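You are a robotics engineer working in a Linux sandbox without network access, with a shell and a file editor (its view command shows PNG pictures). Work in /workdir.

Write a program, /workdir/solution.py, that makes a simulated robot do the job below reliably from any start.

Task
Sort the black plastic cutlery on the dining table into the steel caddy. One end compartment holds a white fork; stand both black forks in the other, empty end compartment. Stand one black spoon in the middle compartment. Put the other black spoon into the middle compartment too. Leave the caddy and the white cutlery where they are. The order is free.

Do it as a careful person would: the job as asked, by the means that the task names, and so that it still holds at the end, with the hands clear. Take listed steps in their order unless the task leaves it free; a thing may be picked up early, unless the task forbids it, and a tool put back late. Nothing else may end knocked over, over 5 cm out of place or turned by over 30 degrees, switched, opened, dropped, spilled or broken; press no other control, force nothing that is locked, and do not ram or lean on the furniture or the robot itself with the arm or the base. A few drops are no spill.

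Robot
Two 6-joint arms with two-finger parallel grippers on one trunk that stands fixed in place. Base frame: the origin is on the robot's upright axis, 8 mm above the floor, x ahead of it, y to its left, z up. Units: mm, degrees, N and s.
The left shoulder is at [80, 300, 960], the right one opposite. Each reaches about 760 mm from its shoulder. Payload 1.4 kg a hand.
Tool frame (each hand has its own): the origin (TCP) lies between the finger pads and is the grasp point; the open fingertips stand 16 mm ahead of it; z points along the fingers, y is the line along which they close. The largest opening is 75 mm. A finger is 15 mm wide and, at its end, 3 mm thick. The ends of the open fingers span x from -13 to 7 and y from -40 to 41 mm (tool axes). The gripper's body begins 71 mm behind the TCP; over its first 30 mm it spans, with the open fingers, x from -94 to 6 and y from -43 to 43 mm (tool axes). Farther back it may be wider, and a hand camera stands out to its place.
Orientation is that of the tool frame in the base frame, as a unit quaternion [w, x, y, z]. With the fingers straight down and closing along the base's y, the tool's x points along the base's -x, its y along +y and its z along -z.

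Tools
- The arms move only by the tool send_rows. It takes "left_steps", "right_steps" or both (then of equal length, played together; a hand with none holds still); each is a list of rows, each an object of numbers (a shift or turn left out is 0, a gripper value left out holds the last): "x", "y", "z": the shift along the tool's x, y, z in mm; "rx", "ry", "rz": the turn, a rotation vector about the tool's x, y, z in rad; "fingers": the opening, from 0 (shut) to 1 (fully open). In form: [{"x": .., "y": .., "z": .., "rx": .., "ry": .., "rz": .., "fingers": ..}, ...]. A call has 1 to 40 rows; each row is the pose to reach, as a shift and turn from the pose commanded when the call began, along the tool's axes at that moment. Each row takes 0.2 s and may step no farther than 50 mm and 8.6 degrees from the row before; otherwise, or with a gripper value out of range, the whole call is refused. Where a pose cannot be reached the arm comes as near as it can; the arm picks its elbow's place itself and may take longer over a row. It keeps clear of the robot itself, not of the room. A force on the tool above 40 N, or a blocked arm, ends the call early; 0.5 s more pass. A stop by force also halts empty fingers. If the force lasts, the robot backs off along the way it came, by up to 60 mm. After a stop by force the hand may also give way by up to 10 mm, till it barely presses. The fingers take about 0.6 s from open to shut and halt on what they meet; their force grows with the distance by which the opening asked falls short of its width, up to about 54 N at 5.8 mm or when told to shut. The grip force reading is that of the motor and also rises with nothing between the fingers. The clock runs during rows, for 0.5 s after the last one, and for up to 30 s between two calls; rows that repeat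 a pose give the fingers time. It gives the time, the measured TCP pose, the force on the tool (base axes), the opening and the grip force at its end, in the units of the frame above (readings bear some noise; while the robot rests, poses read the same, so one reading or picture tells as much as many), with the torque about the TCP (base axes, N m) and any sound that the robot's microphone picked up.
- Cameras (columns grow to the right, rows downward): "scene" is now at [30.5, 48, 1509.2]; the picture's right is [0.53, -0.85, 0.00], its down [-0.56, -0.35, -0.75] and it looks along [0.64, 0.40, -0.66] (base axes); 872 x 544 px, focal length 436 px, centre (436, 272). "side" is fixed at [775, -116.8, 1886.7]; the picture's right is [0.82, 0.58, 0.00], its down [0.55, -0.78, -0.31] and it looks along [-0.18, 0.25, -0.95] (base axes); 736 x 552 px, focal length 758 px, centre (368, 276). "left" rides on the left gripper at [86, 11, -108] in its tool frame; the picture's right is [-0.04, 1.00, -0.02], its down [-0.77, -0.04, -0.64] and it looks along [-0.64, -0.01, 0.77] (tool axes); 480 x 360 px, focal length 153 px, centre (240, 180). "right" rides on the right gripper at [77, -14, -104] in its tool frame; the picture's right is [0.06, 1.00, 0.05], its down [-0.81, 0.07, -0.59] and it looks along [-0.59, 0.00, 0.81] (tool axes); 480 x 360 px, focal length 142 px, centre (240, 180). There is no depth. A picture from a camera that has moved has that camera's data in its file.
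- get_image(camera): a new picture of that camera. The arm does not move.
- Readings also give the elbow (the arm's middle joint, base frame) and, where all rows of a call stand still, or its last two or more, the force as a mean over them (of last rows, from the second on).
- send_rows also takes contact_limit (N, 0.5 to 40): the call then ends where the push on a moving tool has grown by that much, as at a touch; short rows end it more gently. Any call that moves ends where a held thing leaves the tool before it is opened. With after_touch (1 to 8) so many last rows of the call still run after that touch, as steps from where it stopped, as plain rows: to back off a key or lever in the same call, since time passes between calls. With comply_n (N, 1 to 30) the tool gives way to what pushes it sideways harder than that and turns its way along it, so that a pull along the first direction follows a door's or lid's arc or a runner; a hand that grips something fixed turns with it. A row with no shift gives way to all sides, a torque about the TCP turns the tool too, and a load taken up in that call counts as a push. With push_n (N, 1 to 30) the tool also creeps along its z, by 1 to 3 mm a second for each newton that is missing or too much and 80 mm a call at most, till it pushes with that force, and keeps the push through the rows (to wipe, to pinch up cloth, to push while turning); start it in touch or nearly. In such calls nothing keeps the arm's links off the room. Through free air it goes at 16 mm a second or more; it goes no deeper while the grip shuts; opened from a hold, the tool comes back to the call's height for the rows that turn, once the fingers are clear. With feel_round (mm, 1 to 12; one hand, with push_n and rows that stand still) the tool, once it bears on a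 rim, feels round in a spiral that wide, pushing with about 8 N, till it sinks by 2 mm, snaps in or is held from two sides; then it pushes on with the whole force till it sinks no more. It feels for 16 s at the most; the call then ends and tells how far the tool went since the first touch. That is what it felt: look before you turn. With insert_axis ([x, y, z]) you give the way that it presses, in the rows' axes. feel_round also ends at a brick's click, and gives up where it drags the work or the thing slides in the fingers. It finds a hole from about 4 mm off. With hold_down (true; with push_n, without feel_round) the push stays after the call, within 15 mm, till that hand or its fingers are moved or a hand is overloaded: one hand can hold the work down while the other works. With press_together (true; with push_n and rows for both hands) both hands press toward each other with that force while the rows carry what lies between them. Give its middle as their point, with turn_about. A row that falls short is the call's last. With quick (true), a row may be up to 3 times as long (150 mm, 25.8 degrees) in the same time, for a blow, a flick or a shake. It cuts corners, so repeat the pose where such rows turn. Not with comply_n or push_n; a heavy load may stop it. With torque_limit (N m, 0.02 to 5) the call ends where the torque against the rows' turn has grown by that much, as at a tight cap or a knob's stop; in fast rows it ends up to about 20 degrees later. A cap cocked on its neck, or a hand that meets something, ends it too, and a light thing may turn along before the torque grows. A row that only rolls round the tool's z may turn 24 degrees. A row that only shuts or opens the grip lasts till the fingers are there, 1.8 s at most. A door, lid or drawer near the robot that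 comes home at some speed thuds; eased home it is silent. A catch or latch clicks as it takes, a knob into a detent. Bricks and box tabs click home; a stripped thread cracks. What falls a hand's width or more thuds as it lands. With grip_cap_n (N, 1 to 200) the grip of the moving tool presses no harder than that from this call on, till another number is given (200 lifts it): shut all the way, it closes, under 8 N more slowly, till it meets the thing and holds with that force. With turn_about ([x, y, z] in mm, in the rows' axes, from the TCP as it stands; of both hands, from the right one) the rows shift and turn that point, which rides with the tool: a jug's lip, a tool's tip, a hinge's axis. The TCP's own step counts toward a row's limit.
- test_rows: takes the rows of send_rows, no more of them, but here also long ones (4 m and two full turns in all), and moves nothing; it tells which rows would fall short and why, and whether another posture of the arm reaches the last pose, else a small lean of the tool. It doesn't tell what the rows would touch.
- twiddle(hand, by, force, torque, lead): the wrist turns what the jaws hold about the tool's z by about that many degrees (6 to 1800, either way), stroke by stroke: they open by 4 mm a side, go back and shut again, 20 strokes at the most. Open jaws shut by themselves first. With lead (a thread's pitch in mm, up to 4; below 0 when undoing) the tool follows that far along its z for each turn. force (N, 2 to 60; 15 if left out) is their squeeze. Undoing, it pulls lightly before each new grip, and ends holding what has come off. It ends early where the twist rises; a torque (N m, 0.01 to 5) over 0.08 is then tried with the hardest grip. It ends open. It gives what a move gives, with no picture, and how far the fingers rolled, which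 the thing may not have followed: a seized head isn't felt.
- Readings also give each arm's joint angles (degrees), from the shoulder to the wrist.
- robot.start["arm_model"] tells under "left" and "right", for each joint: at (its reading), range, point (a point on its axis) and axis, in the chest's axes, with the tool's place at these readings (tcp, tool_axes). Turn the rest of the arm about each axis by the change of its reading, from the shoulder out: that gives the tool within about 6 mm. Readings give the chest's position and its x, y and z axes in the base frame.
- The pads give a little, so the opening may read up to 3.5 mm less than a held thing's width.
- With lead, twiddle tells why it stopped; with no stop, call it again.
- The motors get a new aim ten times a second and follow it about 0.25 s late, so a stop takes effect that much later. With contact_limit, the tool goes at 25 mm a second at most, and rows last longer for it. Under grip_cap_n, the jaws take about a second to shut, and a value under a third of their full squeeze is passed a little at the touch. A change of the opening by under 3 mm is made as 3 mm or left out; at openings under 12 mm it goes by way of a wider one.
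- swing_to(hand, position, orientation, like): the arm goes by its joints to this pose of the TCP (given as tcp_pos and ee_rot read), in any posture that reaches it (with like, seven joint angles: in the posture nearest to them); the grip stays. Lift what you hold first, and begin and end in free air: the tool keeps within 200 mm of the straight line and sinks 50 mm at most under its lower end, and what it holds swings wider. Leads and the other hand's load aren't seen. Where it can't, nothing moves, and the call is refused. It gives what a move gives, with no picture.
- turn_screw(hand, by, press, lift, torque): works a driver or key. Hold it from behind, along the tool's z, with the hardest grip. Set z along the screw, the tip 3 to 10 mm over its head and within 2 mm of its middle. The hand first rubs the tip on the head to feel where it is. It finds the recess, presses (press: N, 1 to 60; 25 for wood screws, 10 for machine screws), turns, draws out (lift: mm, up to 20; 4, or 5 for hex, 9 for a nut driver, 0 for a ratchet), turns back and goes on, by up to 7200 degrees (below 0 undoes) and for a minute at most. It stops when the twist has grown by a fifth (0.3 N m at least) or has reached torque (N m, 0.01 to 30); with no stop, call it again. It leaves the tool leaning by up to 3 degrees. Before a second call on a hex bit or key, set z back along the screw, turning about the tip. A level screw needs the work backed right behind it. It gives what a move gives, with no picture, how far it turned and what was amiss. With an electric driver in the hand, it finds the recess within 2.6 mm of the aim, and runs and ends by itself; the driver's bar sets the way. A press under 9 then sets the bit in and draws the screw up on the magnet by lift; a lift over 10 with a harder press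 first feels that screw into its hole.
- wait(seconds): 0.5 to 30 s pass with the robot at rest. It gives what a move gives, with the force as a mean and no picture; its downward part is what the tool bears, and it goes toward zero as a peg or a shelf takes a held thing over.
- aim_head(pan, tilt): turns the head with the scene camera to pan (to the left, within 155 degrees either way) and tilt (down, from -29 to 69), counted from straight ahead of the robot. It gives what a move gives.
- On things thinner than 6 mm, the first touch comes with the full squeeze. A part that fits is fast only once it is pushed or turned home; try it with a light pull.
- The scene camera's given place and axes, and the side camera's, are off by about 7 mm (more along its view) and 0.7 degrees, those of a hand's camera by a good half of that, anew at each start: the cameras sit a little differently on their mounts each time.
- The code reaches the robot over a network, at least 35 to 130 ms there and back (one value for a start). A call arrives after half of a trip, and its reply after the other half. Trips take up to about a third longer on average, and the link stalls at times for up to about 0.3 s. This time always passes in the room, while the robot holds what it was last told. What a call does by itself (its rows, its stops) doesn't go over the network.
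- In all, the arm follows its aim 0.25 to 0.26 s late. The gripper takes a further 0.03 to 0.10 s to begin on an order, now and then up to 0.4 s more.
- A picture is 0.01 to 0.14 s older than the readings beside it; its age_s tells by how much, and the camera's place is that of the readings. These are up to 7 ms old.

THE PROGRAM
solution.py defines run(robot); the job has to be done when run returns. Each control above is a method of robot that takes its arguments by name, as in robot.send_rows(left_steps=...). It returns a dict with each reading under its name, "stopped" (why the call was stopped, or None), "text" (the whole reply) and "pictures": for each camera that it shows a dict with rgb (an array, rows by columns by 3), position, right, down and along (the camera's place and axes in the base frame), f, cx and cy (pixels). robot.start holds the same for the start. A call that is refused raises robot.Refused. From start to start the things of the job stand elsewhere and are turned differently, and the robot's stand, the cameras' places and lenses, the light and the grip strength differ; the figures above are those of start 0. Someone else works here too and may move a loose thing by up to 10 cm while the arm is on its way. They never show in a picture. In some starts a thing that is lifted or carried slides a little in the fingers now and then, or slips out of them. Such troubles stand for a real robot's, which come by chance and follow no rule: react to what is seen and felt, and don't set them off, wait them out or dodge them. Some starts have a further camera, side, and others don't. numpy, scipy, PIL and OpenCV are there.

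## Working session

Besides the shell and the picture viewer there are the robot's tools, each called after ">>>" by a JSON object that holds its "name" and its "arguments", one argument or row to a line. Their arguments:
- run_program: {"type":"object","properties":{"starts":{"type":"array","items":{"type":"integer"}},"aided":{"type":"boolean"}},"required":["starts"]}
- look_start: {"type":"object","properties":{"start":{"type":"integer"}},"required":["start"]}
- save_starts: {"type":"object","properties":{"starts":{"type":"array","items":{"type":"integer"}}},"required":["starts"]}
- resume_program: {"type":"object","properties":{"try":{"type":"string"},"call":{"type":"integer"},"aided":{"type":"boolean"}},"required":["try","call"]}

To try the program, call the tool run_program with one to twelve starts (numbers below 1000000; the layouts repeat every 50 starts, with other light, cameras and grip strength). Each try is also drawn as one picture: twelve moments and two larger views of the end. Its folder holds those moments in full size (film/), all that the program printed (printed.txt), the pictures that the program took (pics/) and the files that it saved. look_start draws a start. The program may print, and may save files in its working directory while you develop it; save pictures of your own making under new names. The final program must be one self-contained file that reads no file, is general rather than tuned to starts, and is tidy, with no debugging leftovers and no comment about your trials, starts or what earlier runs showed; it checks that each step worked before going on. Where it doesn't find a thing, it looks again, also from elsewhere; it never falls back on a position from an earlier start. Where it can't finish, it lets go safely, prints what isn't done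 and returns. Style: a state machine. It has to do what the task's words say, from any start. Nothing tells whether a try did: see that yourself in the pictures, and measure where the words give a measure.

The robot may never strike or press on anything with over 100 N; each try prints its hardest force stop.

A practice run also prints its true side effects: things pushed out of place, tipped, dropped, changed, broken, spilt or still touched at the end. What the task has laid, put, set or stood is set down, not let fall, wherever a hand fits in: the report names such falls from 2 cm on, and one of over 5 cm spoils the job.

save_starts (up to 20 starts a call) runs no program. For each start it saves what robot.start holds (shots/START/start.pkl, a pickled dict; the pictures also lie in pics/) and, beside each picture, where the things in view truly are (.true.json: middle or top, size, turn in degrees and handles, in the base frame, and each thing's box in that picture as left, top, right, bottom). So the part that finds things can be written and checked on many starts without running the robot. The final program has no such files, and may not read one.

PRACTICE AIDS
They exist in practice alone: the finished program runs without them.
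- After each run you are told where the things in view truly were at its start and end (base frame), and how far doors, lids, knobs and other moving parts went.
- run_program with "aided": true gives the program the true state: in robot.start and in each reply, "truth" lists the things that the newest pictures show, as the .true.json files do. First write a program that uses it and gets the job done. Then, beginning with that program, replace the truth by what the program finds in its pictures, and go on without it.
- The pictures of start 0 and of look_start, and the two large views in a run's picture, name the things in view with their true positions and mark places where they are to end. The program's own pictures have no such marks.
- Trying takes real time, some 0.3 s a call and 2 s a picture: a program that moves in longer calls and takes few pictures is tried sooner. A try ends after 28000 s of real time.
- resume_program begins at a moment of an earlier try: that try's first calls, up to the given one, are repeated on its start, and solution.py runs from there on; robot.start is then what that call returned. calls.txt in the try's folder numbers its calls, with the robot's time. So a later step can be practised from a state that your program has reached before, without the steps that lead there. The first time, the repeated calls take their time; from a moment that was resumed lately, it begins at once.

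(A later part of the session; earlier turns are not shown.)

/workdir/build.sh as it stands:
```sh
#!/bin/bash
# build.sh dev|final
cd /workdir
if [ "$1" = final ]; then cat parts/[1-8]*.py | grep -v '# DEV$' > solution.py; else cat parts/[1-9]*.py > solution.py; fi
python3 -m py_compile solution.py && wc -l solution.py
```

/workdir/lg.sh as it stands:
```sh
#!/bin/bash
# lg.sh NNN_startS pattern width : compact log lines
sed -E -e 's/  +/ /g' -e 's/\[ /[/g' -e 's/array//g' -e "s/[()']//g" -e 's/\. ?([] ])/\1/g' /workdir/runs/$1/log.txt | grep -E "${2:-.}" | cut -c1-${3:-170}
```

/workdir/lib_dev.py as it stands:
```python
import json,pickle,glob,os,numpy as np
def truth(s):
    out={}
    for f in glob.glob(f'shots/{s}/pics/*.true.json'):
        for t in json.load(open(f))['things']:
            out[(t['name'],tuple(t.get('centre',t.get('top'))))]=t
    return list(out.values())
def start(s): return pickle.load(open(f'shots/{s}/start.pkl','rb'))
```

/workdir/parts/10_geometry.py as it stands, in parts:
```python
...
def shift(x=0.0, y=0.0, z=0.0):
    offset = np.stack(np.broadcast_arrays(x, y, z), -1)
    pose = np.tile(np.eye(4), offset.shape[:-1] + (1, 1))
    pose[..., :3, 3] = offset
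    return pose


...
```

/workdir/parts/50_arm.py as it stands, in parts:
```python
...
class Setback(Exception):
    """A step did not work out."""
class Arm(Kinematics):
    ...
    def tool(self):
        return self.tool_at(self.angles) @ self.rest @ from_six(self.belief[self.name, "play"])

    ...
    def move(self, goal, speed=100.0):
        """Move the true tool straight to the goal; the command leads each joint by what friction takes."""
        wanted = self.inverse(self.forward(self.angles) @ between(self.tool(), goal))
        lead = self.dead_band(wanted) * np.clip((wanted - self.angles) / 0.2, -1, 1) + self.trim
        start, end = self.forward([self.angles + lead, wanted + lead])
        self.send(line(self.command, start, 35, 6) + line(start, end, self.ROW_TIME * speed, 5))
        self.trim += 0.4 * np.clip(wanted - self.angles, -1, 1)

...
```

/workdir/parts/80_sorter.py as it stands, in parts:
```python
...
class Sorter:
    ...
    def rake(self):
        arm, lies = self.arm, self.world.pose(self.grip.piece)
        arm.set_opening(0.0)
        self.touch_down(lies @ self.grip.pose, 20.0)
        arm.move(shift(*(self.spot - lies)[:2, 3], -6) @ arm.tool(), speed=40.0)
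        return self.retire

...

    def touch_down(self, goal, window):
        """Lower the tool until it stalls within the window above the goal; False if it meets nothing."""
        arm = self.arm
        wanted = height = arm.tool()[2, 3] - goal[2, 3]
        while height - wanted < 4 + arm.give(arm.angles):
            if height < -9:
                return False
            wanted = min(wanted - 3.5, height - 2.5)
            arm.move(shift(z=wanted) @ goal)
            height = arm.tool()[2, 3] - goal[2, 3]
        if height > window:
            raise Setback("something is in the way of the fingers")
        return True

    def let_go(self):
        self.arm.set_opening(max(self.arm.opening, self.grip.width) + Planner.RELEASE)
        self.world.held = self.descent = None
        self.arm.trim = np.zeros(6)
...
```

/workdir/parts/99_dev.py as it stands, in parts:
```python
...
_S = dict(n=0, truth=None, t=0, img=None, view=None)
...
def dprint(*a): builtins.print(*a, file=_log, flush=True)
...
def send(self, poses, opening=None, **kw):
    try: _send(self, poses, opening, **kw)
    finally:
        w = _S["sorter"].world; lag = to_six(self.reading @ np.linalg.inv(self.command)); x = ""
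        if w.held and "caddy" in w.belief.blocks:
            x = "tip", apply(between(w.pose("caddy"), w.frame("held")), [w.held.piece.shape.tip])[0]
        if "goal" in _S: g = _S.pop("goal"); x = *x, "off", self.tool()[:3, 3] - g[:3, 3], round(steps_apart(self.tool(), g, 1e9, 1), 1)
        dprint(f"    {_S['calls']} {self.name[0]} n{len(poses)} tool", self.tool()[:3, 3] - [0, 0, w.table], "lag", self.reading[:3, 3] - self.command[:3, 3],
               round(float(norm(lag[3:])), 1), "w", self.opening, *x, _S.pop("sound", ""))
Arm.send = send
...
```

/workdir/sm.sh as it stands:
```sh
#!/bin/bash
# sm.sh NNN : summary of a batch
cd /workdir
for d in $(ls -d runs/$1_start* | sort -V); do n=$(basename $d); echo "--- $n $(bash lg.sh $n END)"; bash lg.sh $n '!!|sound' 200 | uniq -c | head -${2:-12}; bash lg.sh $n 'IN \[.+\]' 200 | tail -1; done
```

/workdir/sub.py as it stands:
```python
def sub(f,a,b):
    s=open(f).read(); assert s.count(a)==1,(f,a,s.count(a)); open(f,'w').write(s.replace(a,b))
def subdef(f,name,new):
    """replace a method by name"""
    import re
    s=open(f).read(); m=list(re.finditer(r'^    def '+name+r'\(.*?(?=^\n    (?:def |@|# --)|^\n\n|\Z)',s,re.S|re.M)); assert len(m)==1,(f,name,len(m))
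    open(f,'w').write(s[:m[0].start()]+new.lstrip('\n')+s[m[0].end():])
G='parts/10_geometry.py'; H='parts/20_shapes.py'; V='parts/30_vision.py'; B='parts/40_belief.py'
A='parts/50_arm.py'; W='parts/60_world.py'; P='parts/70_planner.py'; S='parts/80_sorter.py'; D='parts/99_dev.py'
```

View /workdir/tmp/a.png

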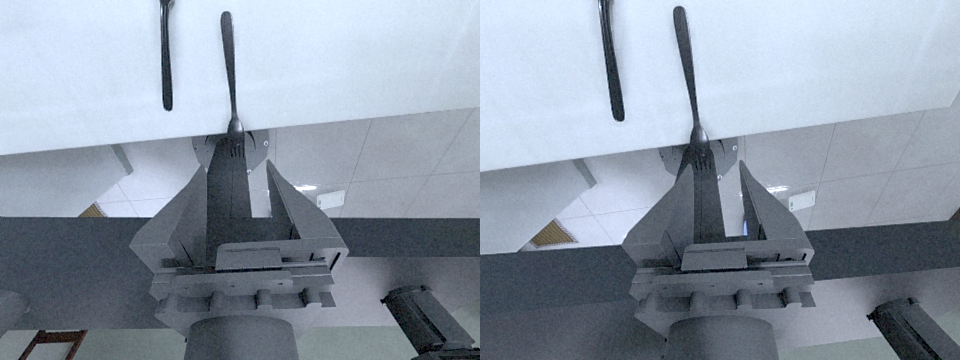

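>>> {"name": "run_program", "arguments": {
  "starts": [114,115,116,117,118,119,120,121,122,123,124,125],
  "aided": false
}}

```text
start 114: the program ran to its end; ended at 377 s after 228 calls; force stops 0; side effects: none; picture: runs/040_start114/film.png
truly, at the start (base frame, mm): plastic fork middle [342.0, -114.0, 731.0], turned -49.0 degrees; left caddy compartment top [477.0, 96.0, 734.0], turned 7.0 degrees; plastic fork middle [350.0, 68.0, 731.0], turned -91.0 degrees; plastic spoon middle [409.0, 321.0, 731.0], turned -171.0 degrees; middle caddy compartment top [535.0, 103.0, 734.0], turned 7.0 degrees; plastic spoon middle [270.0, 239.0, 731.0], turned 138.0 degrees; plastic fork middle [529.0, -169.0, 731.0], turned 99.0 degrees; plastic fork middle [587.0, 130.0, 812.0], turned 97.0 degrees; cutlery caddy middle [535.0, 103.0, 787.0], turned 7.0 degrees; plastic fork middle [542.0, -144.0, 729.0], turned 101.0 degrees; plastic fork middle [556.0, -138.0, 736.0], turned 73.0 degrees; plastic spoon middle [568.0, -169.0, 736.0], turned 74.0 degrees; small flowered vase middle [521.0, 504.0, 758.0], turned -3.0 degrees; plastic fork middle [606.0, -188.0, 731.0], turned 107.0 degrees; plastic fork middle [568.0, -133.0, 731.0], turned 96.0 degrees; plastic fork middle [630.0, -189.0, 734.0], turned 84.0 degrees
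truly, at the end (base frame, mm): plastic fork middle [452.0, 117.0, 814.0], turned -177.0 degrees; plastic fork middle [456.0, 73.0, 815.0], turned -144.0 degrees; plastic spoon middle [528.0, 83.0, 804.0], turned -174.0 degrees; plastic spoon middle [511.0, 124.0, 811.0], turned 166.0 degrees

start 115: the program ran to its end; ended at 415 s after 241 calls; force stops 0; side effects: none; picture: runs/040_start115/film.png
truly, at the start (base frame, mm): plastic fork middle [551.0, -169.0, 786.0], turned 20.0 degrees; left caddy compartment top [717.0, 70.0, 789.0], turned -3.0 degrees; plastic fork middle [535.0, 58.0, 786.0], turned 13.0 degrees; plastic spoon middle [655.0, 306.0, 786.0], turned -120.0 degrees; middle caddy compartment top [777.0, 67.0, 789.0], turned -3.0 degrees; plastic spoon middle [470.0, 276.0, 786.0], turned -96.0 degrees; plastic fork middle [728.0, -239.0, 786.0], turned 89.0 degrees; plastic fork middle [747.0, -214.0, 784.0], turned 91.0 degrees; plastic fork middle [764.0, -210.0, 791.0], turned 63.0 degrees; plastic spoon middle [770.0, -247.0, 791.0], turned 64.0 degrees; plastic fork middle [778.0, -208.0, 786.0], turned 85.0 degrees; plastic fork middle [807.0, -275.0, 786.0], turned 96.0 degrees; plastic spoon middle [810.0, -213.0, 790.0], turned 110.0 degrees; plastic fork middle [834.0, -280.0, 789.0], turned 73.0 degrees
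truly, at the end (base frame, mm): plastic fork middle [692.0, 48.0, 872.0], turned -158.0 degrees; left caddy compartment top [717.0, 70.0, 789.0], turned -3.0 degrees; plastic fork middle [693.0, 93.0, 873.0], turned 170.0 degrees; plastic spoon middle [769.0, 83.0, 861.0], turned 159.0 degrees; middle caddy compartment top [777.0, 67.0, 789.0], turned -3.0 degrees; plastic spoon middle [756.0, 42.0, 868.0], turned 178.0 degrees
approach: the piece is not where it was

start 116: the program ran to its end; ended at 512 s after 314 calls; force stops 0; side effects: none; picture: runs/040_start116/film.png
truly, at the start (base frame, mm): plastic fork middle [361.0, -591.0, 802.0], turned 130.0 degrees; left caddy compartment top [569.0, -552.0, 806.0], turned -51.0 degrees; plastic fork middle [461.0, -483.0, 802.0], turned -1.0 degrees; plastic spoon middle [675.0, -363.0, 802.0], turned 105.0 degrees; middle caddy compartment top [609.0, -601.0, 806.0], turned -51.0 degrees; plastic spoon middle [514.0, -301.0, 802.0], turned -137.0 degrees; plastic fork middle [352.0, -756.0, 802.0], turned 41.0 degrees; plastic fork middle [384.0, -753.0, 800.0], turned 44.0 degrees; plastic fork middle [398.0, -762.0, 808.0], turned 16.0 degrees; plastic spoon middle [376.0, -792.0, 808.0], turned 17.0 degrees; plastic fork middle [409.0, -771.0, 802.0], turned 38.0 degrees; plastic fork middle [380.0, -838.0, 802.0], turned 49.0 degrees; plastic spoon middle [427.0, -798.0, 807.0], turned 62.0 degrees; plastic fork middle [394.0, -861.0, 806.0], turned 26.0 degrees; plastic spoon middle [471.0, -778.0, 802.0], turned 52.0 degrees; plastic fork middle [415.0, -861.0, 810.0], turned 0.0 degrees
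truly, at the end (base frame, mm): plastic fork middle [535.0, -548.0, 892.0], turned 136.0 degrees; left caddy compartment top [569.0, -552.0, 806.0], turned -51.0 degrees; plastic fork middle [573.0, -520.0, 891.0], turned 118.0 degrees; plastic spoon middle [612.0, -568.0, 889.0], turned 91.0 degrees; middle caddy compartment top [609.0, -601.0, 806.0], turned -51.0 degrees; plastic spoon middle [578.0, -600.0, 888.0], turned 135.0 degrees
carry: stopped in row 5 (right hand): the held thing left the tool; the commanded pose is now the measured one

start 117: the program ran to its end; ended at 324 s after 195 calls; force stops 0; side effects: none; picture: runs/040_start117/film.png
truly, at the start (base frame, mm): plastic fork middle [356.0, -293.0, 712.0], turned -97.0 degrees; left caddy compartment top [484.0, -82.0, 715.0], turned 10.0 degrees; plastic fork middle [360.0, -118.0, 712.0], turned 147.0 degrees; plastic spoon middle [520.0, 35.0, 712.0], turned -5.0 degrees; middle caddy compartment top [538.0, -73.0, 715.0], turned 10.0 degrees; plastic spoon middle [356.0, 70.0, 712.0], turned -104.0 degrees; cutlery caddy middle [538.0, -73.0, 765.0], turned 10.0 degrees; plastic fork middle [588.0, -44.0, 789.0], turned 101.0 degrees
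truly, at the end (base frame, mm): plastic fork middle [459.0, -63.0, 791.0], turned -171.0 degrees; left caddy compartment top [484.0, -82.0, 715.0], turned 10.0 degrees; plastic fork middle [467.0, -107.0, 791.0], turned -153.0 degrees; plastic spoon middle [515.0, -55.0, 788.0], turned -171.0 degrees; middle caddy compartment top [538.0, -73.0, 715.0], turned 10.0 degrees; plastic spoon middle [533.0, -93.0, 781.0], turned -164.0 degrees

start 118: the program ran to its end; ended at 459 s after 281 calls; force stops 0; side effects: none; picture: runs/040_start118/film.png
truly, at the start (base frame, mm): plastic fork middle [614.0, 54.0, 792.0], turned -110.0 degrees; left caddy compartment top [728.0, 247.0, 796.0], turned 0.0 degrees; plastic fork middle [617.0, 176.0, 792.0], turned 145.0 degrees; plastic spoon middle [681.0, 417.0, 792.0], turned 95.0 degrees; middle caddy compartment top [784.0, 246.0, 796.0], turned 0.0 degrees; plastic spoon middle [494.0, 317.0, 792.0], turned -68.0 degrees; cutlery caddy middle [784.0, 246.0, 846.0], turned 0.0 degrees; plastic fork middle [842.0, 268.0, 872.0], turned 97.0 degrees
truly, at the end (base frame, mm): plastic fork middle [722.0, 222.0, 873.0], turned -23.0 degrees; left caddy compartment top [728.0, 247.0, 796.0], turned 0.0 degrees; plastic fork middle [705.0, 267.0, 874.0], turned 172.0 degrees; plastic spoon middle [763.0, 269.0, 871.0], turned 127.0 degrees; middle caddy compartment top [784.0, 246.0, 796.0], turned 0.0 degrees; plastic spoon middle [775.0, 228.0, 863.0], turned -175.0 degrees

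start 119: the program ran to its end; ended at 386 s after 226 calls; force stops 0; side effects: none; picture: runs/040_start119/film.png
truly, at the start (base frame, mm): plastic fork middle [391.0, -223.0, 711.0], turned 50.0 degrees; left caddy compartment top [541.0, -7.0, 715.0], turned 12.0 degrees; plastic fork middle [389.0, -72.0, 711.0], turned 180.0 degrees; plastic spoon middle [543.0, 126.0, 711.0], turned 68.0 degrees; middle caddy compartment top [593.0, 4.0, 715.0], turned 12.0 degrees; plastic spoon middle [352.0, 201.0, 711.0], turned -92.0 degrees; plastic fork middle [531.0, -282.0, 711.0], turned 87.0 degrees; cutlery caddy middle [593.0, 4.0, 763.0], turned 12.0 degrees
truly, at the end (base frame, mm): plastic fork middle [516.0, 6.0, 789.0], turned -173.0 degrees; left caddy compartment top [541.0, -8.0, 715.0], turned 12.0 degrees; plastic fork middle [525.0, -32.0, 788.0], turned -157.0 degrees; plastic spoon middle [582.0, 18.0, 779.0], turned 177.0 degrees; middle caddy compartment top [594.0, 4.0, 715.0], turned 12.0 degrees; plastic spoon middle [580.0, -21.0, 785.0], turned -140.0 degrees
carry: stopped in row 8 (right hand): the held thing left the tool; the commanded pose is now the measured one

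start 120: the program ran to its end; ended at 425 s after 263 calls; force stops 0; side effects: none; picture: runs/040_start120/film.png
truly, at the start (base frame, mm): plastic fork middle [664.0, 27.0, 811.0], turned -173.0 degrees; left caddy compartment top [744.0, 145.0, 815.0], turned -14.0 degrees; plastic fork middle [530.0, 109.0, 811.0], turned -178.0 degrees; plastic spoon middle [732.0, 320.0, 811.0], turned 168.0 degrees; middle caddy compartment top [805.0, 130.0, 815.0], turned -14.0 degrees; plastic spoon middle [483.0, 275.0, 811.0], turned -83.0 degrees; plastic fork middle [794.0, -183.0, 811.0], turned 94.0 degrees; cutlery caddy middle [805.0, 130.0, 871.0], turned -14.0 degrees; plastic fork middle [811.0, -156.0, 809.0], turned 97.0 degrees
truly, at the end (base frame, mm): plastic fork middle [715.0, 127.0, 901.0], turned -172.0 degrees; left caddy compartment top [744.0, 145.0, 815.0], turned -14.0 degrees; plastic fork middle [724.0, 171.0, 902.0], turned 166.0 degrees; plastic spoon middle [789.0, 159.0, 897.0], turned 147.0 degrees; middle caddy compartment top [805.0, 130.0, 815.0], turned -14.0 degrees; plastic spoon middle [777.0, 110.0, 898.0], turned -162.0 degrees
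approach: the piece is not where it was

start 121: the program ran to its end; ended at 367 s after 228 calls; force stops 0; side effects: none; picture: runs/040_start121/film.png
truly, at the start (base frame, mm): plastic fork middle [343.0, -137.0, 731.0], turned -71.0 degrees; left caddy compartment top [544.0, 42.0, 735.0], turned 7.0 degrees; plastic fork middle [479.0, -65.0, 731.0], turned -3.0 degrees; plastic spoon middle [480.0, 173.0, 731.0], turned -44.0 degrees; middle caddy compartment top [597.0, 48.0, 735.0], turned 7.0 degrees; plastic spoon middle [345.0, 133.0, 731.0], turned -93.0 degrees; cutlery caddy middle [597.0, 48.0, 783.0], turned 7.0 degrees
truly, at the end (base frame, mm): plastic fork middle [520.0, 59.0, 808.0], turned -177.0 degrees; left caddy compartment top [544.0, 42.0, 735.0], turned 7.0 degrees; plastic fork middle [525.0, 20.0, 808.0], turned -172.0 degrees; plastic spoon middle [575.0, 67.0, 805.0], turned 161.0 degrees; middle caddy compartment top [597.0, 48.0, 735.0], turned 7.0 degrees; plastic spoon middle [580.0, 24.0, 805.0], turned -134.0 degrees

start 122: the program ran to its end; ended at 414 s after 242 calls; force stops 2, the hardest at 43 N; side effects: none; picture: runs/040_start122/film.png
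truly, at the start (base frame, mm): plastic fork middle [269.0, -168.0, 698.0], turned -110.0 degrees; left caddy compartment top [484.0, -5.0, 701.0], turned 0.0 degrees; plastic fork middle [354.0, -30.0, 698.0], turned 144.0 degrees; plastic spoon middle [426.0, 240.0, 698.0], turned 76.0 degrees; middle caddy compartment top [536.0, -5.0, 701.0], turned 0.0 degrees; plastic spoon middle [302.0, 114.0, 698.0], turned -62.0 degrees; cutlery caddy middle [536.0, -5.0, 748.0], turned 0.0 degrees; plastic fork middle [589.0, 14.0, 771.0], turned 93.0 degrees; plastic fork middle [505.0, -256.0, 698.0], turned 88.0 degrees; plastic fork middle [522.0, -234.0, 696.0], turned 91.0 degrees; plastic fork middle [537.0, -230.0, 702.0], turned 62.0 degrees; plastic spoon middle [542.0, -263.0, 702.0], turned 63.0 degrees; plastic fork middle [549.0, -229.0, 698.0], turned 84.0 degrees; plastic spoon middle [578.0, -234.0, 702.0], turned 109.0 degrees; plastic spoon middle [592.0, -193.0, 698.0], turned 98.0 degrees; plastic fork middle [575.0, -288.0, 698.0], turned 95.0 degrees
truly, at the end (base frame, mm): plastic fork middle [475.0, -36.0, 773.0], turned -92.0 degrees; left caddy compartment top [484.0, -5.0, 701.0], turned 0.0 degrees; plastic fork middle [492.0, 17.0, 766.0], turned 5.0 degrees; plastic spoon middle [517.0, -26.0, 770.0], turned -138.0 degrees; middle caddy compartment top [536.0, -5.0, 701.0], turned 0.0 degrees; plastic spoon middle [542.0, 15.0, 764.0], turned -1.0 degrees
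grasp: stopped in row 2 (right hand): the force on the tool passed its limit at 43 N (the readings are from after the stop); the commanded pose is now the measured one
grasp: stopped in row 2 (right hand): the force on the tool passed its limit at 40 N (the readings are from after the stop); the commanded pose is now the measured one

start 123: the program ran to its end; ended at 371 s after 220 calls; force stops 0; side effects: none; picture: runs/040_start123/film.png
truly, at the start (base frame, mm): plastic fork middle [470.0, -231.0, 746.0], turned -29.0 degrees; left caddy compartment top [547.0, 14.0, 750.0], turned 5.0 degrees; plastic fork middle [350.0, -70.0, 746.0], turned -165.0 degrees; plastic spoon middle [506.0, 224.0, 746.0], turned 178.0 degrees; middle caddy compartment top [607.0, 19.0, 750.0], turned 5.0 degrees; plastic spoon middle [389.0, 60.0, 746.0], turned -132.0 degrees; plastic fork middle [590.0, -263.0, 746.0], turned 97.0 degrees; plastic fork middle [605.0, -237.0, 744.0], turned 99.0 degrees; plastic fork middle [620.0, -231.0, 752.0], turned 71.0 degrees; small flowered vase middle [609.0, 433.0, 774.0], turned -5.0 degrees; plastic spoon middle [631.0, -264.0, 753.0], turned 72.0 degrees; plastic fork middle [632.0, -227.0, 746.0], turned 93.0 degrees; plastic spoon middle [663.0, -228.0, 751.0], turned 118.0 degrees; plastic fork middle [669.0, -286.0, 746.0], turned 104.0 degrees; plastic fork middle [694.0, -287.0, 750.0], turned 83.0 degrees; plastic spoon middle [672.0, -183.0, 746.0], turned 107.0 degrees
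truly, at the end (base frame, mm): plastic fork middle [524.0, -12.0, 835.0], turned -156.0 degrees; left caddy compartment top [547.0, 14.0, 750.0], turned 5.0 degrees; plastic fork middle [521.0, 34.0, 834.0], turned 176.0 degrees; plastic spoon middle [587.0, -7.0, 831.0], turned -149.0 degrees; middle caddy compartment top [607.0, 18.0, 750.0], turned 5.0 degrees; plastic spoon middle [583.0, 41.0, 831.0], turned 150.0 degrees
lift: stopped in row 4 (left hand): the held thing left the tool; the commanded pose is now the measured one

start 124: the program ran to its end; ended at 316 s after 199 calls; force stops 0; side effects: none; picture: runs/040_start124/film.png
truly, at the start (base frame, mm): plastic fork middle [523.0, 293.0, 813.0], turned 76.0 degrees; left caddy compartment top [507.0, 604.0, 817.0], turned 56.0 degrees; plastic fork middle [453.0, 396.0, 813.0], turned -136.0 degrees; plastic spoon middle [234.0, 679.0, 813.0], turned -9.0 degrees; middle caddy compartment top [540.0, 654.0, 817.0], turned 56.0 degrees; plastic spoon middle [308.0, 491.0, 813.0], turned 115.0 degrees; plastic fork middle [742.0, 411.0, 813.0], turned 138.0 degrees; plastic fork middle [735.0, 443.0, 811.0], turned 141.0 degrees; cutlery caddy middle [540.0, 654.0, 871.0], turned 56.0 degrees; plastic fork middle [743.0, 459.0, 819.0], turned 112.0 degrees; plastic fork middle [751.0, 471.0, 813.0], turned 134.0 degrees; plastic spoon middle [776.0, 439.0, 818.0], turned 114.0 degrees; plastic spoon middle [777.0, 492.0, 818.0], turned 159.0 degrees; plastic spoon middle [752.0, 535.0, 813.0], turned 148.0 degrees; plastic fork middle [556.0, 716.0, 897.0], turned 150.0 degrees
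truly, at the end (base frame, mm): plastic fork middle [475.0, 595.0, 900.0], turned -126.0 degrees; left caddy compartment top [506.0, 603.0, 817.0], turned 56.0 degrees; plastic fork middle [513.0, 570.0, 900.0], turned -63.0 degrees; plastic spoon middle [548.0, 636.0, 888.0], turned -108.0 degrees; middle caddy compartment top [540.0, 653.0, 817.0], turned 56.0 degrees; plastic spoon middle [508.0, 648.0, 896.0], turned -132.0 degrees

start 125: the program ran to its end; ended at 318 s after 195 calls; force stops 0; side effects: none; picture: runs/040_start125/film.png
truly, at the start (base frame, mm): plastic fork middle [470.0, -242.0, 712.0], turned -26.0 degrees; left caddy compartment top [527.0, -69.0, 715.0], turned 13.0 degrees; plastic fork middle [322.0, -134.0, 712.0], turned 129.0 degrees; plastic spoon middle [484.0, 68.0, 712.0], turned 24.0 degrees; middle caddy compartment top [583.0, -56.0, 715.0], turned 13.0 degrees; plastic spoon middle [333.0, 142.0, 712.0], turned 13.0 degrees; cutlery caddy middle [583.0, -56.0, 767.0], turned 13.0 degrees; plastic fork middle [631.0, -24.0, 792.0], turned 104.0 degrees
truly, at the end (base frame, mm): plastic fork middle [500.0, -54.0, 794.0], turned -179.0 degrees; left caddy compartment top [527.0, -69.0, 715.0], turned 13.0 degrees; plastic fork middle [509.0, -94.0, 795.0], turned -163.0 degrees; plastic spoon middle [568.0, -83.0, 791.0], turned -157.0 degrees; middle caddy compartment top [583.0, -56.0, 715.0], turned 13.0 degrees; plastic spoon middle [558.0, -40.0, 791.0], turned 170.0 degrees
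```

```bash
cd /workdir; python3 - <<'E'
from sub import *
sub(D,'''"w", self.opening, *x, _S.pop("sound", ""))''','''"w", self.opening, "F", np.array(_S["read"][self.name + "_ft_force"]).round(), *x, _S.pop("sound", ""))''')
E
bash build.sh dev; grep -n swing runs/040_start122/calls.txt
```

```text
1688 solution.py
143:143 247.9 s swing_to
144:144 248.6 s swing_to
165:165 290.3 s swing_to
166:166 291.1 s swing_to
```

>>> {"name": "run_program", "arguments": {
  "starts": [122],
  "aided": true
}}

```text
start 122: the program ran to its end; ended at 278 s after 163 calls; force stops 0; side effects: none; picture: runs/041_start122/film.png
truly, at the start (base frame, mm): plastic fork middle [269.0, -168.0, 698.0], turned -110.0 degrees; left caddy compartment top [484.0, -5.0, 701.0], turned 0.0 degrees; plastic fork middle [354.0, -30.0, 698.0], turned 144.0 degrees; plastic spoon middle [426.0, 240.0, 698.0], turned 76.0 degrees; middle caddy compartment top [536.0, -5.0, 701.0], turned 0.0 degrees; plastic spoon middle [302.0, 114.0, 698.0], turned -62.0 degrees; cutlery caddy middle [536.0, -5.0, 748.0], turned 0.0 degrees; plastic fork middle [589.0, 14.0, 771.0], turned 93.0 degrees; plastic fork middle [505.0, -256.0, 698.0], turned 88.0 degrees; plastic fork middle [522.0, -234.0, 696.0], turned 91.0 degrees; plastic fork middle [537.0, -230.0, 702.0], turned 62.0 degrees; plastic spoon middle [542.0, -263.0, 702.0], turned 63.0 degrees; plastic fork middle [549.0, -229.0, 698.0], turned 84.0 degrees; plastic spoon middle [578.0, -234.0, 702.0], turned 109.0 degrees; plastic spoon middle [592.0, -193.0, 698.0], turned 98.0 degrees; plastic fork middle [575.0, -288.0, 698.0], turned 95.0 degrees
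truly, at the end (base frame, mm): plastic fork middle [462.0, 15.0, 773.0], turned 173.0 degrees; left caddy compartment top [483.0, -5.0, 701.0], turned 0.0 degrees; plastic fork middle [462.0, -25.0, 773.0], turned -114.0 degrees; plastic spoon middle [516.0, -26.0, 770.0], turned -146.0 degrees; middle caddy compartment top [535.0, -5.0, 701.0], turned 0.0 degrees; plastic spoon middle [517.0, 25.0, 770.0], turned 129.0 degrees
```

```bash
cd /workdir; bash lg.sh 041_start122 . 150 | grep -vE "scene|fingers" | awk '/cost .* right fork/{print} /^== /{g=($2=="grasp")} g && / r n|^==/' | cut -c1-140; sed -n 132,143p runs/040_start122/calls.txt | tr '\n' ';'; echo; sed -n 153,165p runs/040_start122/calls.txt | tr '\n' ';'
```

```text
== grasp t=35.8
== grasp t=96.5
 cost 4.6 right fork [355.6 -21.3 143.3] pad [43.7 0 8.4] z [-17.4 0 -98.5] x -1 spot None q [59.8 51.8 97.5 31.8 9.5 -83.4] cpu 1.3
 cost 4.5 right fork [354.6 -25 143.3] pad [43.7 0 8.4] z [-17.4 0 -98.5] x -1 spot None q [59.5 51.3 100 30 9.5 -83.2] cpu 1.1
== grasp t=168.4
 94 r n2 tool [319.7 1.7 31.9] lag [2 2.8 5.1] 1.0 w 40.0 F [0 -1 2] off [-0.2 0.5 0.2] 0.2 
 95 r n2 tool [320.6 -0.4 28] lag [0.3 -1.2 3.3] 0.3 w 40.0 F [-2 -1 0] off [0.7 -1.7 -0.2] 0.4 
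 96 r n2 tool [319.8 1.9 25] lag [1.4 0.8 4.4] 0.6 w 40.0 F [1 -2 2] off [-0 0.7 0.2] 0.1 
 97 r n2 tool [320.1 2.1 21.5] lag [1.3 3.3 5.2] 0.8 w 40.0 F [0 -0 2] off [0.3 0.9 0.2] 0.2 
 98 r n2 tool [320.6 2.1 18.7] lag [2.1 3.3 6] 0.8 w 40.0 F [0 0 2] off [0.7 0.8 1] 0.2 
 99 r n2 tool [320.3 2.4 18.4] lag [3.1 4.5 10] 1.0 w 40.0 F [-2 -3 5] off [0.4 1.1 4.2] 0.2 
 100 r n2 tool [320.6 2.1 18] lag [2.8 3.7 14.1] 0.8 w 39.7 F [-4 -6 8] off [0.7 0.8 7.3] 0.3 
 101 r n2 tool [322.1 2.9 17.3] lag [4.4 4.5 14.3] 0.9 w 21.8 F [-0 -0 6] tip [-122.1 -65.1 4.6] 
 102 r n2 tool [322.2 2.8 17.3] lag [4.6 4.4 14.3] 0.9 w 21.1 F [-2 1 7] tip [-121.9 -65.2 4.6] 
 cost 5.6 right fork [269.7 -163.7 -110.4] pad [43.7 0 8.5] z [-34.2 0 -94] x -1 spot None q [-0.7 35.9 162.9 -25.1 -18.9 111.2] cpu 0.9
== grasp t=231.9
 133 r n2 tool [253.2 -204.1 29.9] lag [2.4 -0.2 1] 0.5 w 39.0 F [1 -2 1] off [-0.6 -0 0.5] 0.1 
 134 r n2 tool [255.8 -203.2 26.9] lag [0.3 0.5 1.2] 0.2 w 39.0 F [1 -2 2] off [2.1 0.9 1] 0.3 
 135 r n2 tool [252.1 -204.1 22] lag [0.6 1 0.5] 0.2 w 39.0 F [-0 2 3] off [-1.6 0 -0.5] 0.2 
 136 r n2 tool [253.8 -203.3 19] lag [-1.6 1 0.4] 0.3 w 39.0 F [-0 -1 2] off [0.1 0.8 0] 0.2 
 137 r n2 tool [254.5 -203.9 17] lag [0.5 1.1 2.1] 0.2 w 39.0 F [-0 -1 6] off [0.7 0.2 1.6] 0.2 
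 138 r n2 tool [254 -203.6 16.6] lag [-1.3 1.4 6.1] 1.0 w 39.0 F [-0 -6 19] off [0.2 0.5 4.7] 0.9 
 139 r n2 tool [253 -203.4 16.7] lag [-2.2 1.6 6.1] 1.4 w 36.8 F [-3 -5 15] tip [-242.3 -94.1 4.8] 
 140 r n2 tool [253.6 -202.4 16.6] lag [-1.6 2.6 6] 1.4 w 21.1 F [-3 -6 10] tip [-242 -93 4.9] 
132 232.6 s send_rows;133 232.6 s get_image;134 233.9 s send_rows;135 234.9 s send_rows;136 235.9 s send_rows;137 236.9 s send_rows;138 237.8 s send_rows;139 238.8 s send_rows;140 239.8 s send_rows;141 245.6 s send_rows;142 247.1 s send_rows;143 247.9 s swing_to;
153 273.9 s get_image;154 275.4 s send_rows;155 275.5 s get_image;156 276.7 s send_rows;157 277.7 s send_rows;158 278.6 s send_rows;159 279.6 s send_rows;160 280.6 s send_rows;161 281.5 s send_rows;162 282.6 s send_rows;163 288.4 s send_rows;164 289.5 s send_rows;165 290.3 s swing_to;
```

```bash
cd /workdir; python3 - <<'E'
from sub import *
subdef(S,'touch_down','''
    def touch_down(self, goal, window):
        """Lower the tool until it stalls within the window above the goal; False if it meets nothing."""
        arm, give = self.arm, self.arm.give(self.arm.angles)
        share = min(0.5 + 0.4 * give, 1.0)  # a folded arm is stiff and takes smaller steps
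        wanted = height = arm.tool()[2, 3] - goal[2, 3]
        while height - wanted < share * (4 + give):
            if height < -9:
                return False
            wanted = min(wanted - 3.5 * share, height - 2.5 * share)
            arm.move(shift(z=wanted) @ goal)
            height = arm.tool()[2, 3] - goal[2, 3]
        dprint(f"  TOUCH give {give:.2f} height {height:.1f} F", _S["read"][arm.name + "_ft_force"][2])  # DEV
        if height > window:
            raise Setback("something is in the way of the fingers")
        return True
''')
E
bash build.sh dev; python3 mock.py 4 0
```

```text
1690 solution.py
4 calls 155 seen 4 left 0 held False
```

>>> {"name": "run_program", "arguments": {
  "starts": [122,172,154,199],
  "aided": true
}}

```text
start 122: the program ran to its end; ended at 270 s after 164 calls; force stops 0; side effects: none; picture: runs/042_start122/film.png
truly, at the start (base frame, mm): plastic fork middle [269.0, -168.0, 698.0], turned -110.0 degrees; left caddy compartment top [484.0, -5.0, 701.0], turned 0.0 degrees; plastic fork middle [354.0, -30.0, 698.0], turned 144.0 degrees; plastic spoon middle [426.0, 240.0, 698.0], turned 76.0 degrees; middle caddy compartment top [536.0, -5.0, 701.0], turned 0.0 degrees; plastic spoon middle [302.0, 114.0, 698.0], turned -62.0 degrees; cutlery caddy middle [536.0, -5.0, 748.0], turned 0.0 degrees; plastic fork middle [589.0, 14.0, 771.0], turned 93.0 degrees; plastic fork middle [505.0, -256.0, 698.0], turned 88.0 degrees; plastic fork middle [522.0, -234.0, 696.0], turned 91.0 degrees; plastic fork middle [537.0, -230.0, 702.0], turned 62.0 degrees; plastic spoon middle [542.0, -263.0, 702.0], turned 63.0 degrees; plastic fork middle [549.0, -229.0, 698.0], turned 84.0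 degrees; plastic spoon middle [578.0, -234.0, 702.0], turned 109.0 degrees; plastic spoon middle [592.0, -193.0, 698.0], turned 98.0 degrees; plastic fork middle [575.0, -288.0, 698.0], turned 95.0 degrees
truly, at the end (base frame, mm): plastic fork middle [464.0, 16.0, 773.0], turned 176.0 degrees; left caddy compartment top [484.0, -5.0, 701.0], turned 0.0 degrees; plastic fork middle [462.0, -22.0, 773.0], turned -155.0 degrees; plastic spoon middle [528.0, -22.0, 763.0], turned -176.0 degrees; middle caddy compartment top [536.0, -5.0, 701.0], turned 0.0 degrees; plastic spoon middle [517.0, 15.0, 770.0], turned 152.0 degrees

start 172: the program ran to its end; ended at 286 s after 167 calls; force stops 0; side effects: none; picture: runs/042_start172/film.png
truly, at the start (base frame, mm): plastic fork middle [269.0, -168.0, 698.0], turned -110.0 degrees; left caddy compartment top [484.0, -5.0, 701.0], turned 0.0 degrees; plastic fork middle [354.0, -30.0, 698.0], turned 144.0 degrees; plastic spoon middle [426.0, 240.0, 698.0], turned 76.0 degrees; middle caddy compartment top [536.0, -5.0, 701.0], turned 0.0 degrees; plastic spoon middle [302.0, 114.0, 698.0], turned -62.0 degrees; cutlery caddy middle [536.0, -5.0, 748.0], turned 0.0 degrees; plastic fork middle [505.0, -256.0, 698.0], turned 88.0 degrees; plastic fork middle [522.0, -234.0, 696.0], turned 91.0 degrees; plastic fork middle [537.0, -230.0, 702.0], turned 62.0 degrees; plastic fork middle [589.0, 14.0, 771.0], turned 93.0 degrees; plastic spoon middle [542.0, -263.0, 702.0], turned 63.0 degrees; plastic fork middle [549.0, -229.0, 698.0], turned 84.0 degrees; plastic spoon middle [578.0, -234.0, 702.0], turned 109.0 degrees; plastic spoon middle [592.0, -193.0, 698.0], turned 98.0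 degrees; plastic fork middle [575.0, -288.0, 698.0], turned 95.0 degrees
truly, at the end (base frame, mm): plastic fork middle [463.0, 16.0, 773.0], turned 174.0 degrees; left caddy compartment top [484.0, -5.0, 701.0], turned 0.0 degrees; plastic fork middle [464.0, -24.0, 773.0], turned -153.0 degrees; plastic spoon middle [517.0, 15.0, 770.0], turned 171.0 degrees; middle caddy compartment top [536.0, -5.0, 701.0], turned 0.0 degrees; plastic spoon middle [528.0, -21.0, 763.0], turned -173.0 degrees

start 154: the program ran to its end; ended at 305 s after 176 calls; force stops 0; side effects: none; picture: runs/042_start154/film.png
truly, at the start (base frame, mm): plastic fork middle [274.0, -280.0, 745.0], turned -105.0 degrees; left caddy compartment top [493.0, -99.0, 749.0], turned -15.0 degrees; plastic fork middle [362.0, -103.0, 745.0], turned -139.0 degrees; plastic spoon middle [488.0, 116.0, 745.0], turned -41.0 degrees; middle caddy compartment top [548.0, -114.0, 749.0], turned -15.0 degrees; plastic spoon middle [308.0, 89.0, 745.0], turned 133.0 degrees; plastic fork middle [502.0, -367.0, 745.0], turned 86.0 degrees; plastic fork middle [521.0, -344.0, 743.0], turned 89.0 degrees; plastic fork middle [536.0, -341.0, 751.0], turned 61.0 degrees; plastic spoon middle [541.0, -375.0, 751.0], turned 62.0 degrees; plastic fork middle [549.0, -339.0, 745.0], turned 83.0 degrees; plastic spoon middle [579.0, -346.0, 750.0], turned 107.0 degrees; plastic spoon middle [596.0, -303.0, 745.0], turned 96.0 degrees; plastic fork middle [575.0, -403.0, 745.0], turned 94.0 degrees; cutlery caddy middle [548.0, -114.0, 800.0], turned -15.0 degrees; plastic fork middle [599.0, -409.0, 748.0], turned 71.0 degrees
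truly, at the end (base frame, mm): plastic fork middle [476.0, -73.0, 828.0], turned 149.0 degrees; left caddy compartment top [493.0, -99.0, 749.0], turned -15.0 degrees; plastic fork middle [465.0, -112.0, 828.0], turned 174.0 degrees; plastic spoon middle [535.0, -130.0, 817.0], turned 174.0 degrees; middle caddy compartment top [548.0, -114.0, 749.0], turned -15.0 degrees; plastic spoon middle [544.0, -94.0, 817.0], turned 163.0 degrees

start 199: the program ran to its end; ended at 469 s after 269 calls; force stops 0; side effects: none; picture: runs/042_start199/film.png
truly, at the start (base frame, mm): plastic fork middle [342.0, -187.0, 729.0], turned -168.0 degrees; left caddy compartment top [488.0, -35.0, 732.0], turned -10.0 degrees; plastic fork middle [281.0, -57.0, 729.0], turned 180.0 degrees; plastic spoon middle [400.0, 97.0, 729.0], turned -165.0 degrees; middle caddy compartment top [539.0, -44.0, 732.0], turned -10.0 degrees; plastic spoon middle [359.0, 200.0, 729.0], turned -155.0 degrees; cutlery caddy middle [539.0, -44.0, 779.0], turned -10.0 degrees; plastic fork middle [523.0, -268.0, 727.0], turned 97.0 degrees; plastic fork middle [508.0, -293.0, 729.0], turned 94.0 degrees; plastic fork middle [596.0, -33.0, 803.0], turned 86.0 degrees; plastic fork middle [538.0, -263.0, 734.0], turned 69.0 degrees; plastic fork middle [551.0, -260.0, 729.0], turned 91.0 degrees; plastic spoon middle [547.0, -295.0, 733.0], turned 70.0 degrees; plastic spoon middle [580.0, -262.0, 733.0], turned 115.0 degrees; plastic spoon middle [591.0, -218.0, 729.0], turned 104.0 degrees; plastic fork middle [584.0, -318.0, 729.0], turned 102.0 degrees
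truly, at the end (base frame, mm): plastic fork middle [472.0, -10.0, 805.0], turned 169.0 degrees; left caddy compartment top [488.0, -34.0, 732.0], turned -10.0 degrees; plastic fork middle [463.0, -50.0, 805.0], turned -167.0 degrees; plastic spoon middle [525.0, -22.0, 801.0], turned 165.0 degrees; middle caddy compartment top [539.0, -44.0, 732.0], turned -10.0 degrees; plastic spoon middle [517.0, -60.0, 801.0], turned -157.0 degrees
```

```bash
cd /workdir; grep -h TOUCH runs/042*/log.txt | sort | awk '{printf "%s/%s/%s  ",$3,$5,$7}'; echo; bash sm.sh 042; bash lg.sh 042_start154 'IN \[' 200;  bash lg.sh 042_start172 'IN \[' 200
```

```text
0.58/-1.3/12.2  0.60/-0.3/14.2  0.61/-0.7/24.5  1.25/0.1/8.0  1.28/2.7/14.8  1.32/-0.6/4.6  1.39/-0.1/10.1  1.41/0.6/7.5  1.42/2.0/6.8  1.57/5.5/0.5  1.58/-1.1/8.8  1.62/2.6/11.1  1.91/4.3/5.2  1.92/1.5/5.0  2.05/0.8/6.5  2.09/1.3/5.1  2.17/1.8/8.0  2.19/0.5/6.7  2.53/-0.0/5.1  2.83/0.7/6.4  3.17/-2.7/6.4  3.64/2.5/5.1  
--- 042_start122 END cpu 47 grasps 4 setbacks 0
 IN [f, [-74., 16., 78], 97, 0, f, [-76., -22., 78], 93, 1, s, [-10., -21., 68], 113, -6, s, [-21., 16., 75], 96, 3]
--- 042_start154 END cpu 51 grasps 5 setbacks 1
      1 !! approach: the piece is not where it was
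 IN [f, [-79., 21., 87], 98, 0, f, [-79., -19., 87], 94, 1, s, [-7., -19., 76], 113, -6, s, [-8., 18., 76], 113, -8]
--- 042_start172 END cpu 46 grasps 4 setbacks 0
 IN [f, [-75., 15., 80], 96, 0, f, [-74., -25., 80], 97, 2, s, [-21., 14., 77], 95, 1, s, [-10., -22., 70], 113, -6]
--- 042_start199 END cpu 75 grasps 8 setbacks 1
      1 !! approach: the piece is not where it was
 IN [f, [-72., 19., 81], 96, 1, f, [-74., -22., 81], 95, 1, s, [-18., 17., 77], 96, 1, s, [-19., -22., 77], 95, 2]
 IN []
 IN [s, [-10., 19., 77], 113, -8]
 IN [s, [-8., 18., 76], 113, -8]
 IN [s, [-7., -19., 76], 113, -6, s, [-8., 18., 76], 113, -8]
 IN [f, [-79., 21., 87], 98, 0, s, [-7., -19., 76], 113, -6, s, [-8., 18., 76], 113, -8]
 IN [f, [-79., 21., 87], 98, 0, f, [-79., -19., 87], 94, 1, s, [-7., -19., 76], 113, -6, s, [-8., 18., 76], 113, -8]
 IN []
 IN [s, [-24., 11., 77], 95, 1]
 IN [s, [-24., 10., 76], 95, 1, s, [-13., -26., 69], 113, -6]
 IN [f, [-74., -25., 80], 97, 2, s, [-21., 14., 77], 95, 1, s, [-10., -22., 70], 113, -6]
 IN [f, [-75., 15., 80], 96, 0, f, [-74., -25., 80], 97, 2, s, [-21., 14., 77], 95, 1, s, [-10., -22., 70], 113, -6]
```

```bash
cd /workdir; bash build.sh final; awk 'length>120' solution.py; grep -nE "DEV|dprint|truth|open\(|pickle|_S\[" solution.py; cp solution.py old/final_043.py; cp -r parts old/p43; diff old/final_038.py solution.py
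```

```text
1574 solution.py
1515c1515,1516
<         arm = self.arm
---
>         arm, give = self.arm, self.arm.give(self.arm.angles)
>         share = min(0.5 + 0.4 * give, 1.0)  # a folded arm is stiff and takes smaller steps
1517c1518
<         while height - wanted < 4 + arm.give(arm.angles):
---
>         while height - wanted < share * (4 + give):
1520c1521
<             wanted = min(wanted - 3.5, height - 2.5)
---
>             wanted = min(wanted - 3.5 * share, height - 2.5 * share)
```

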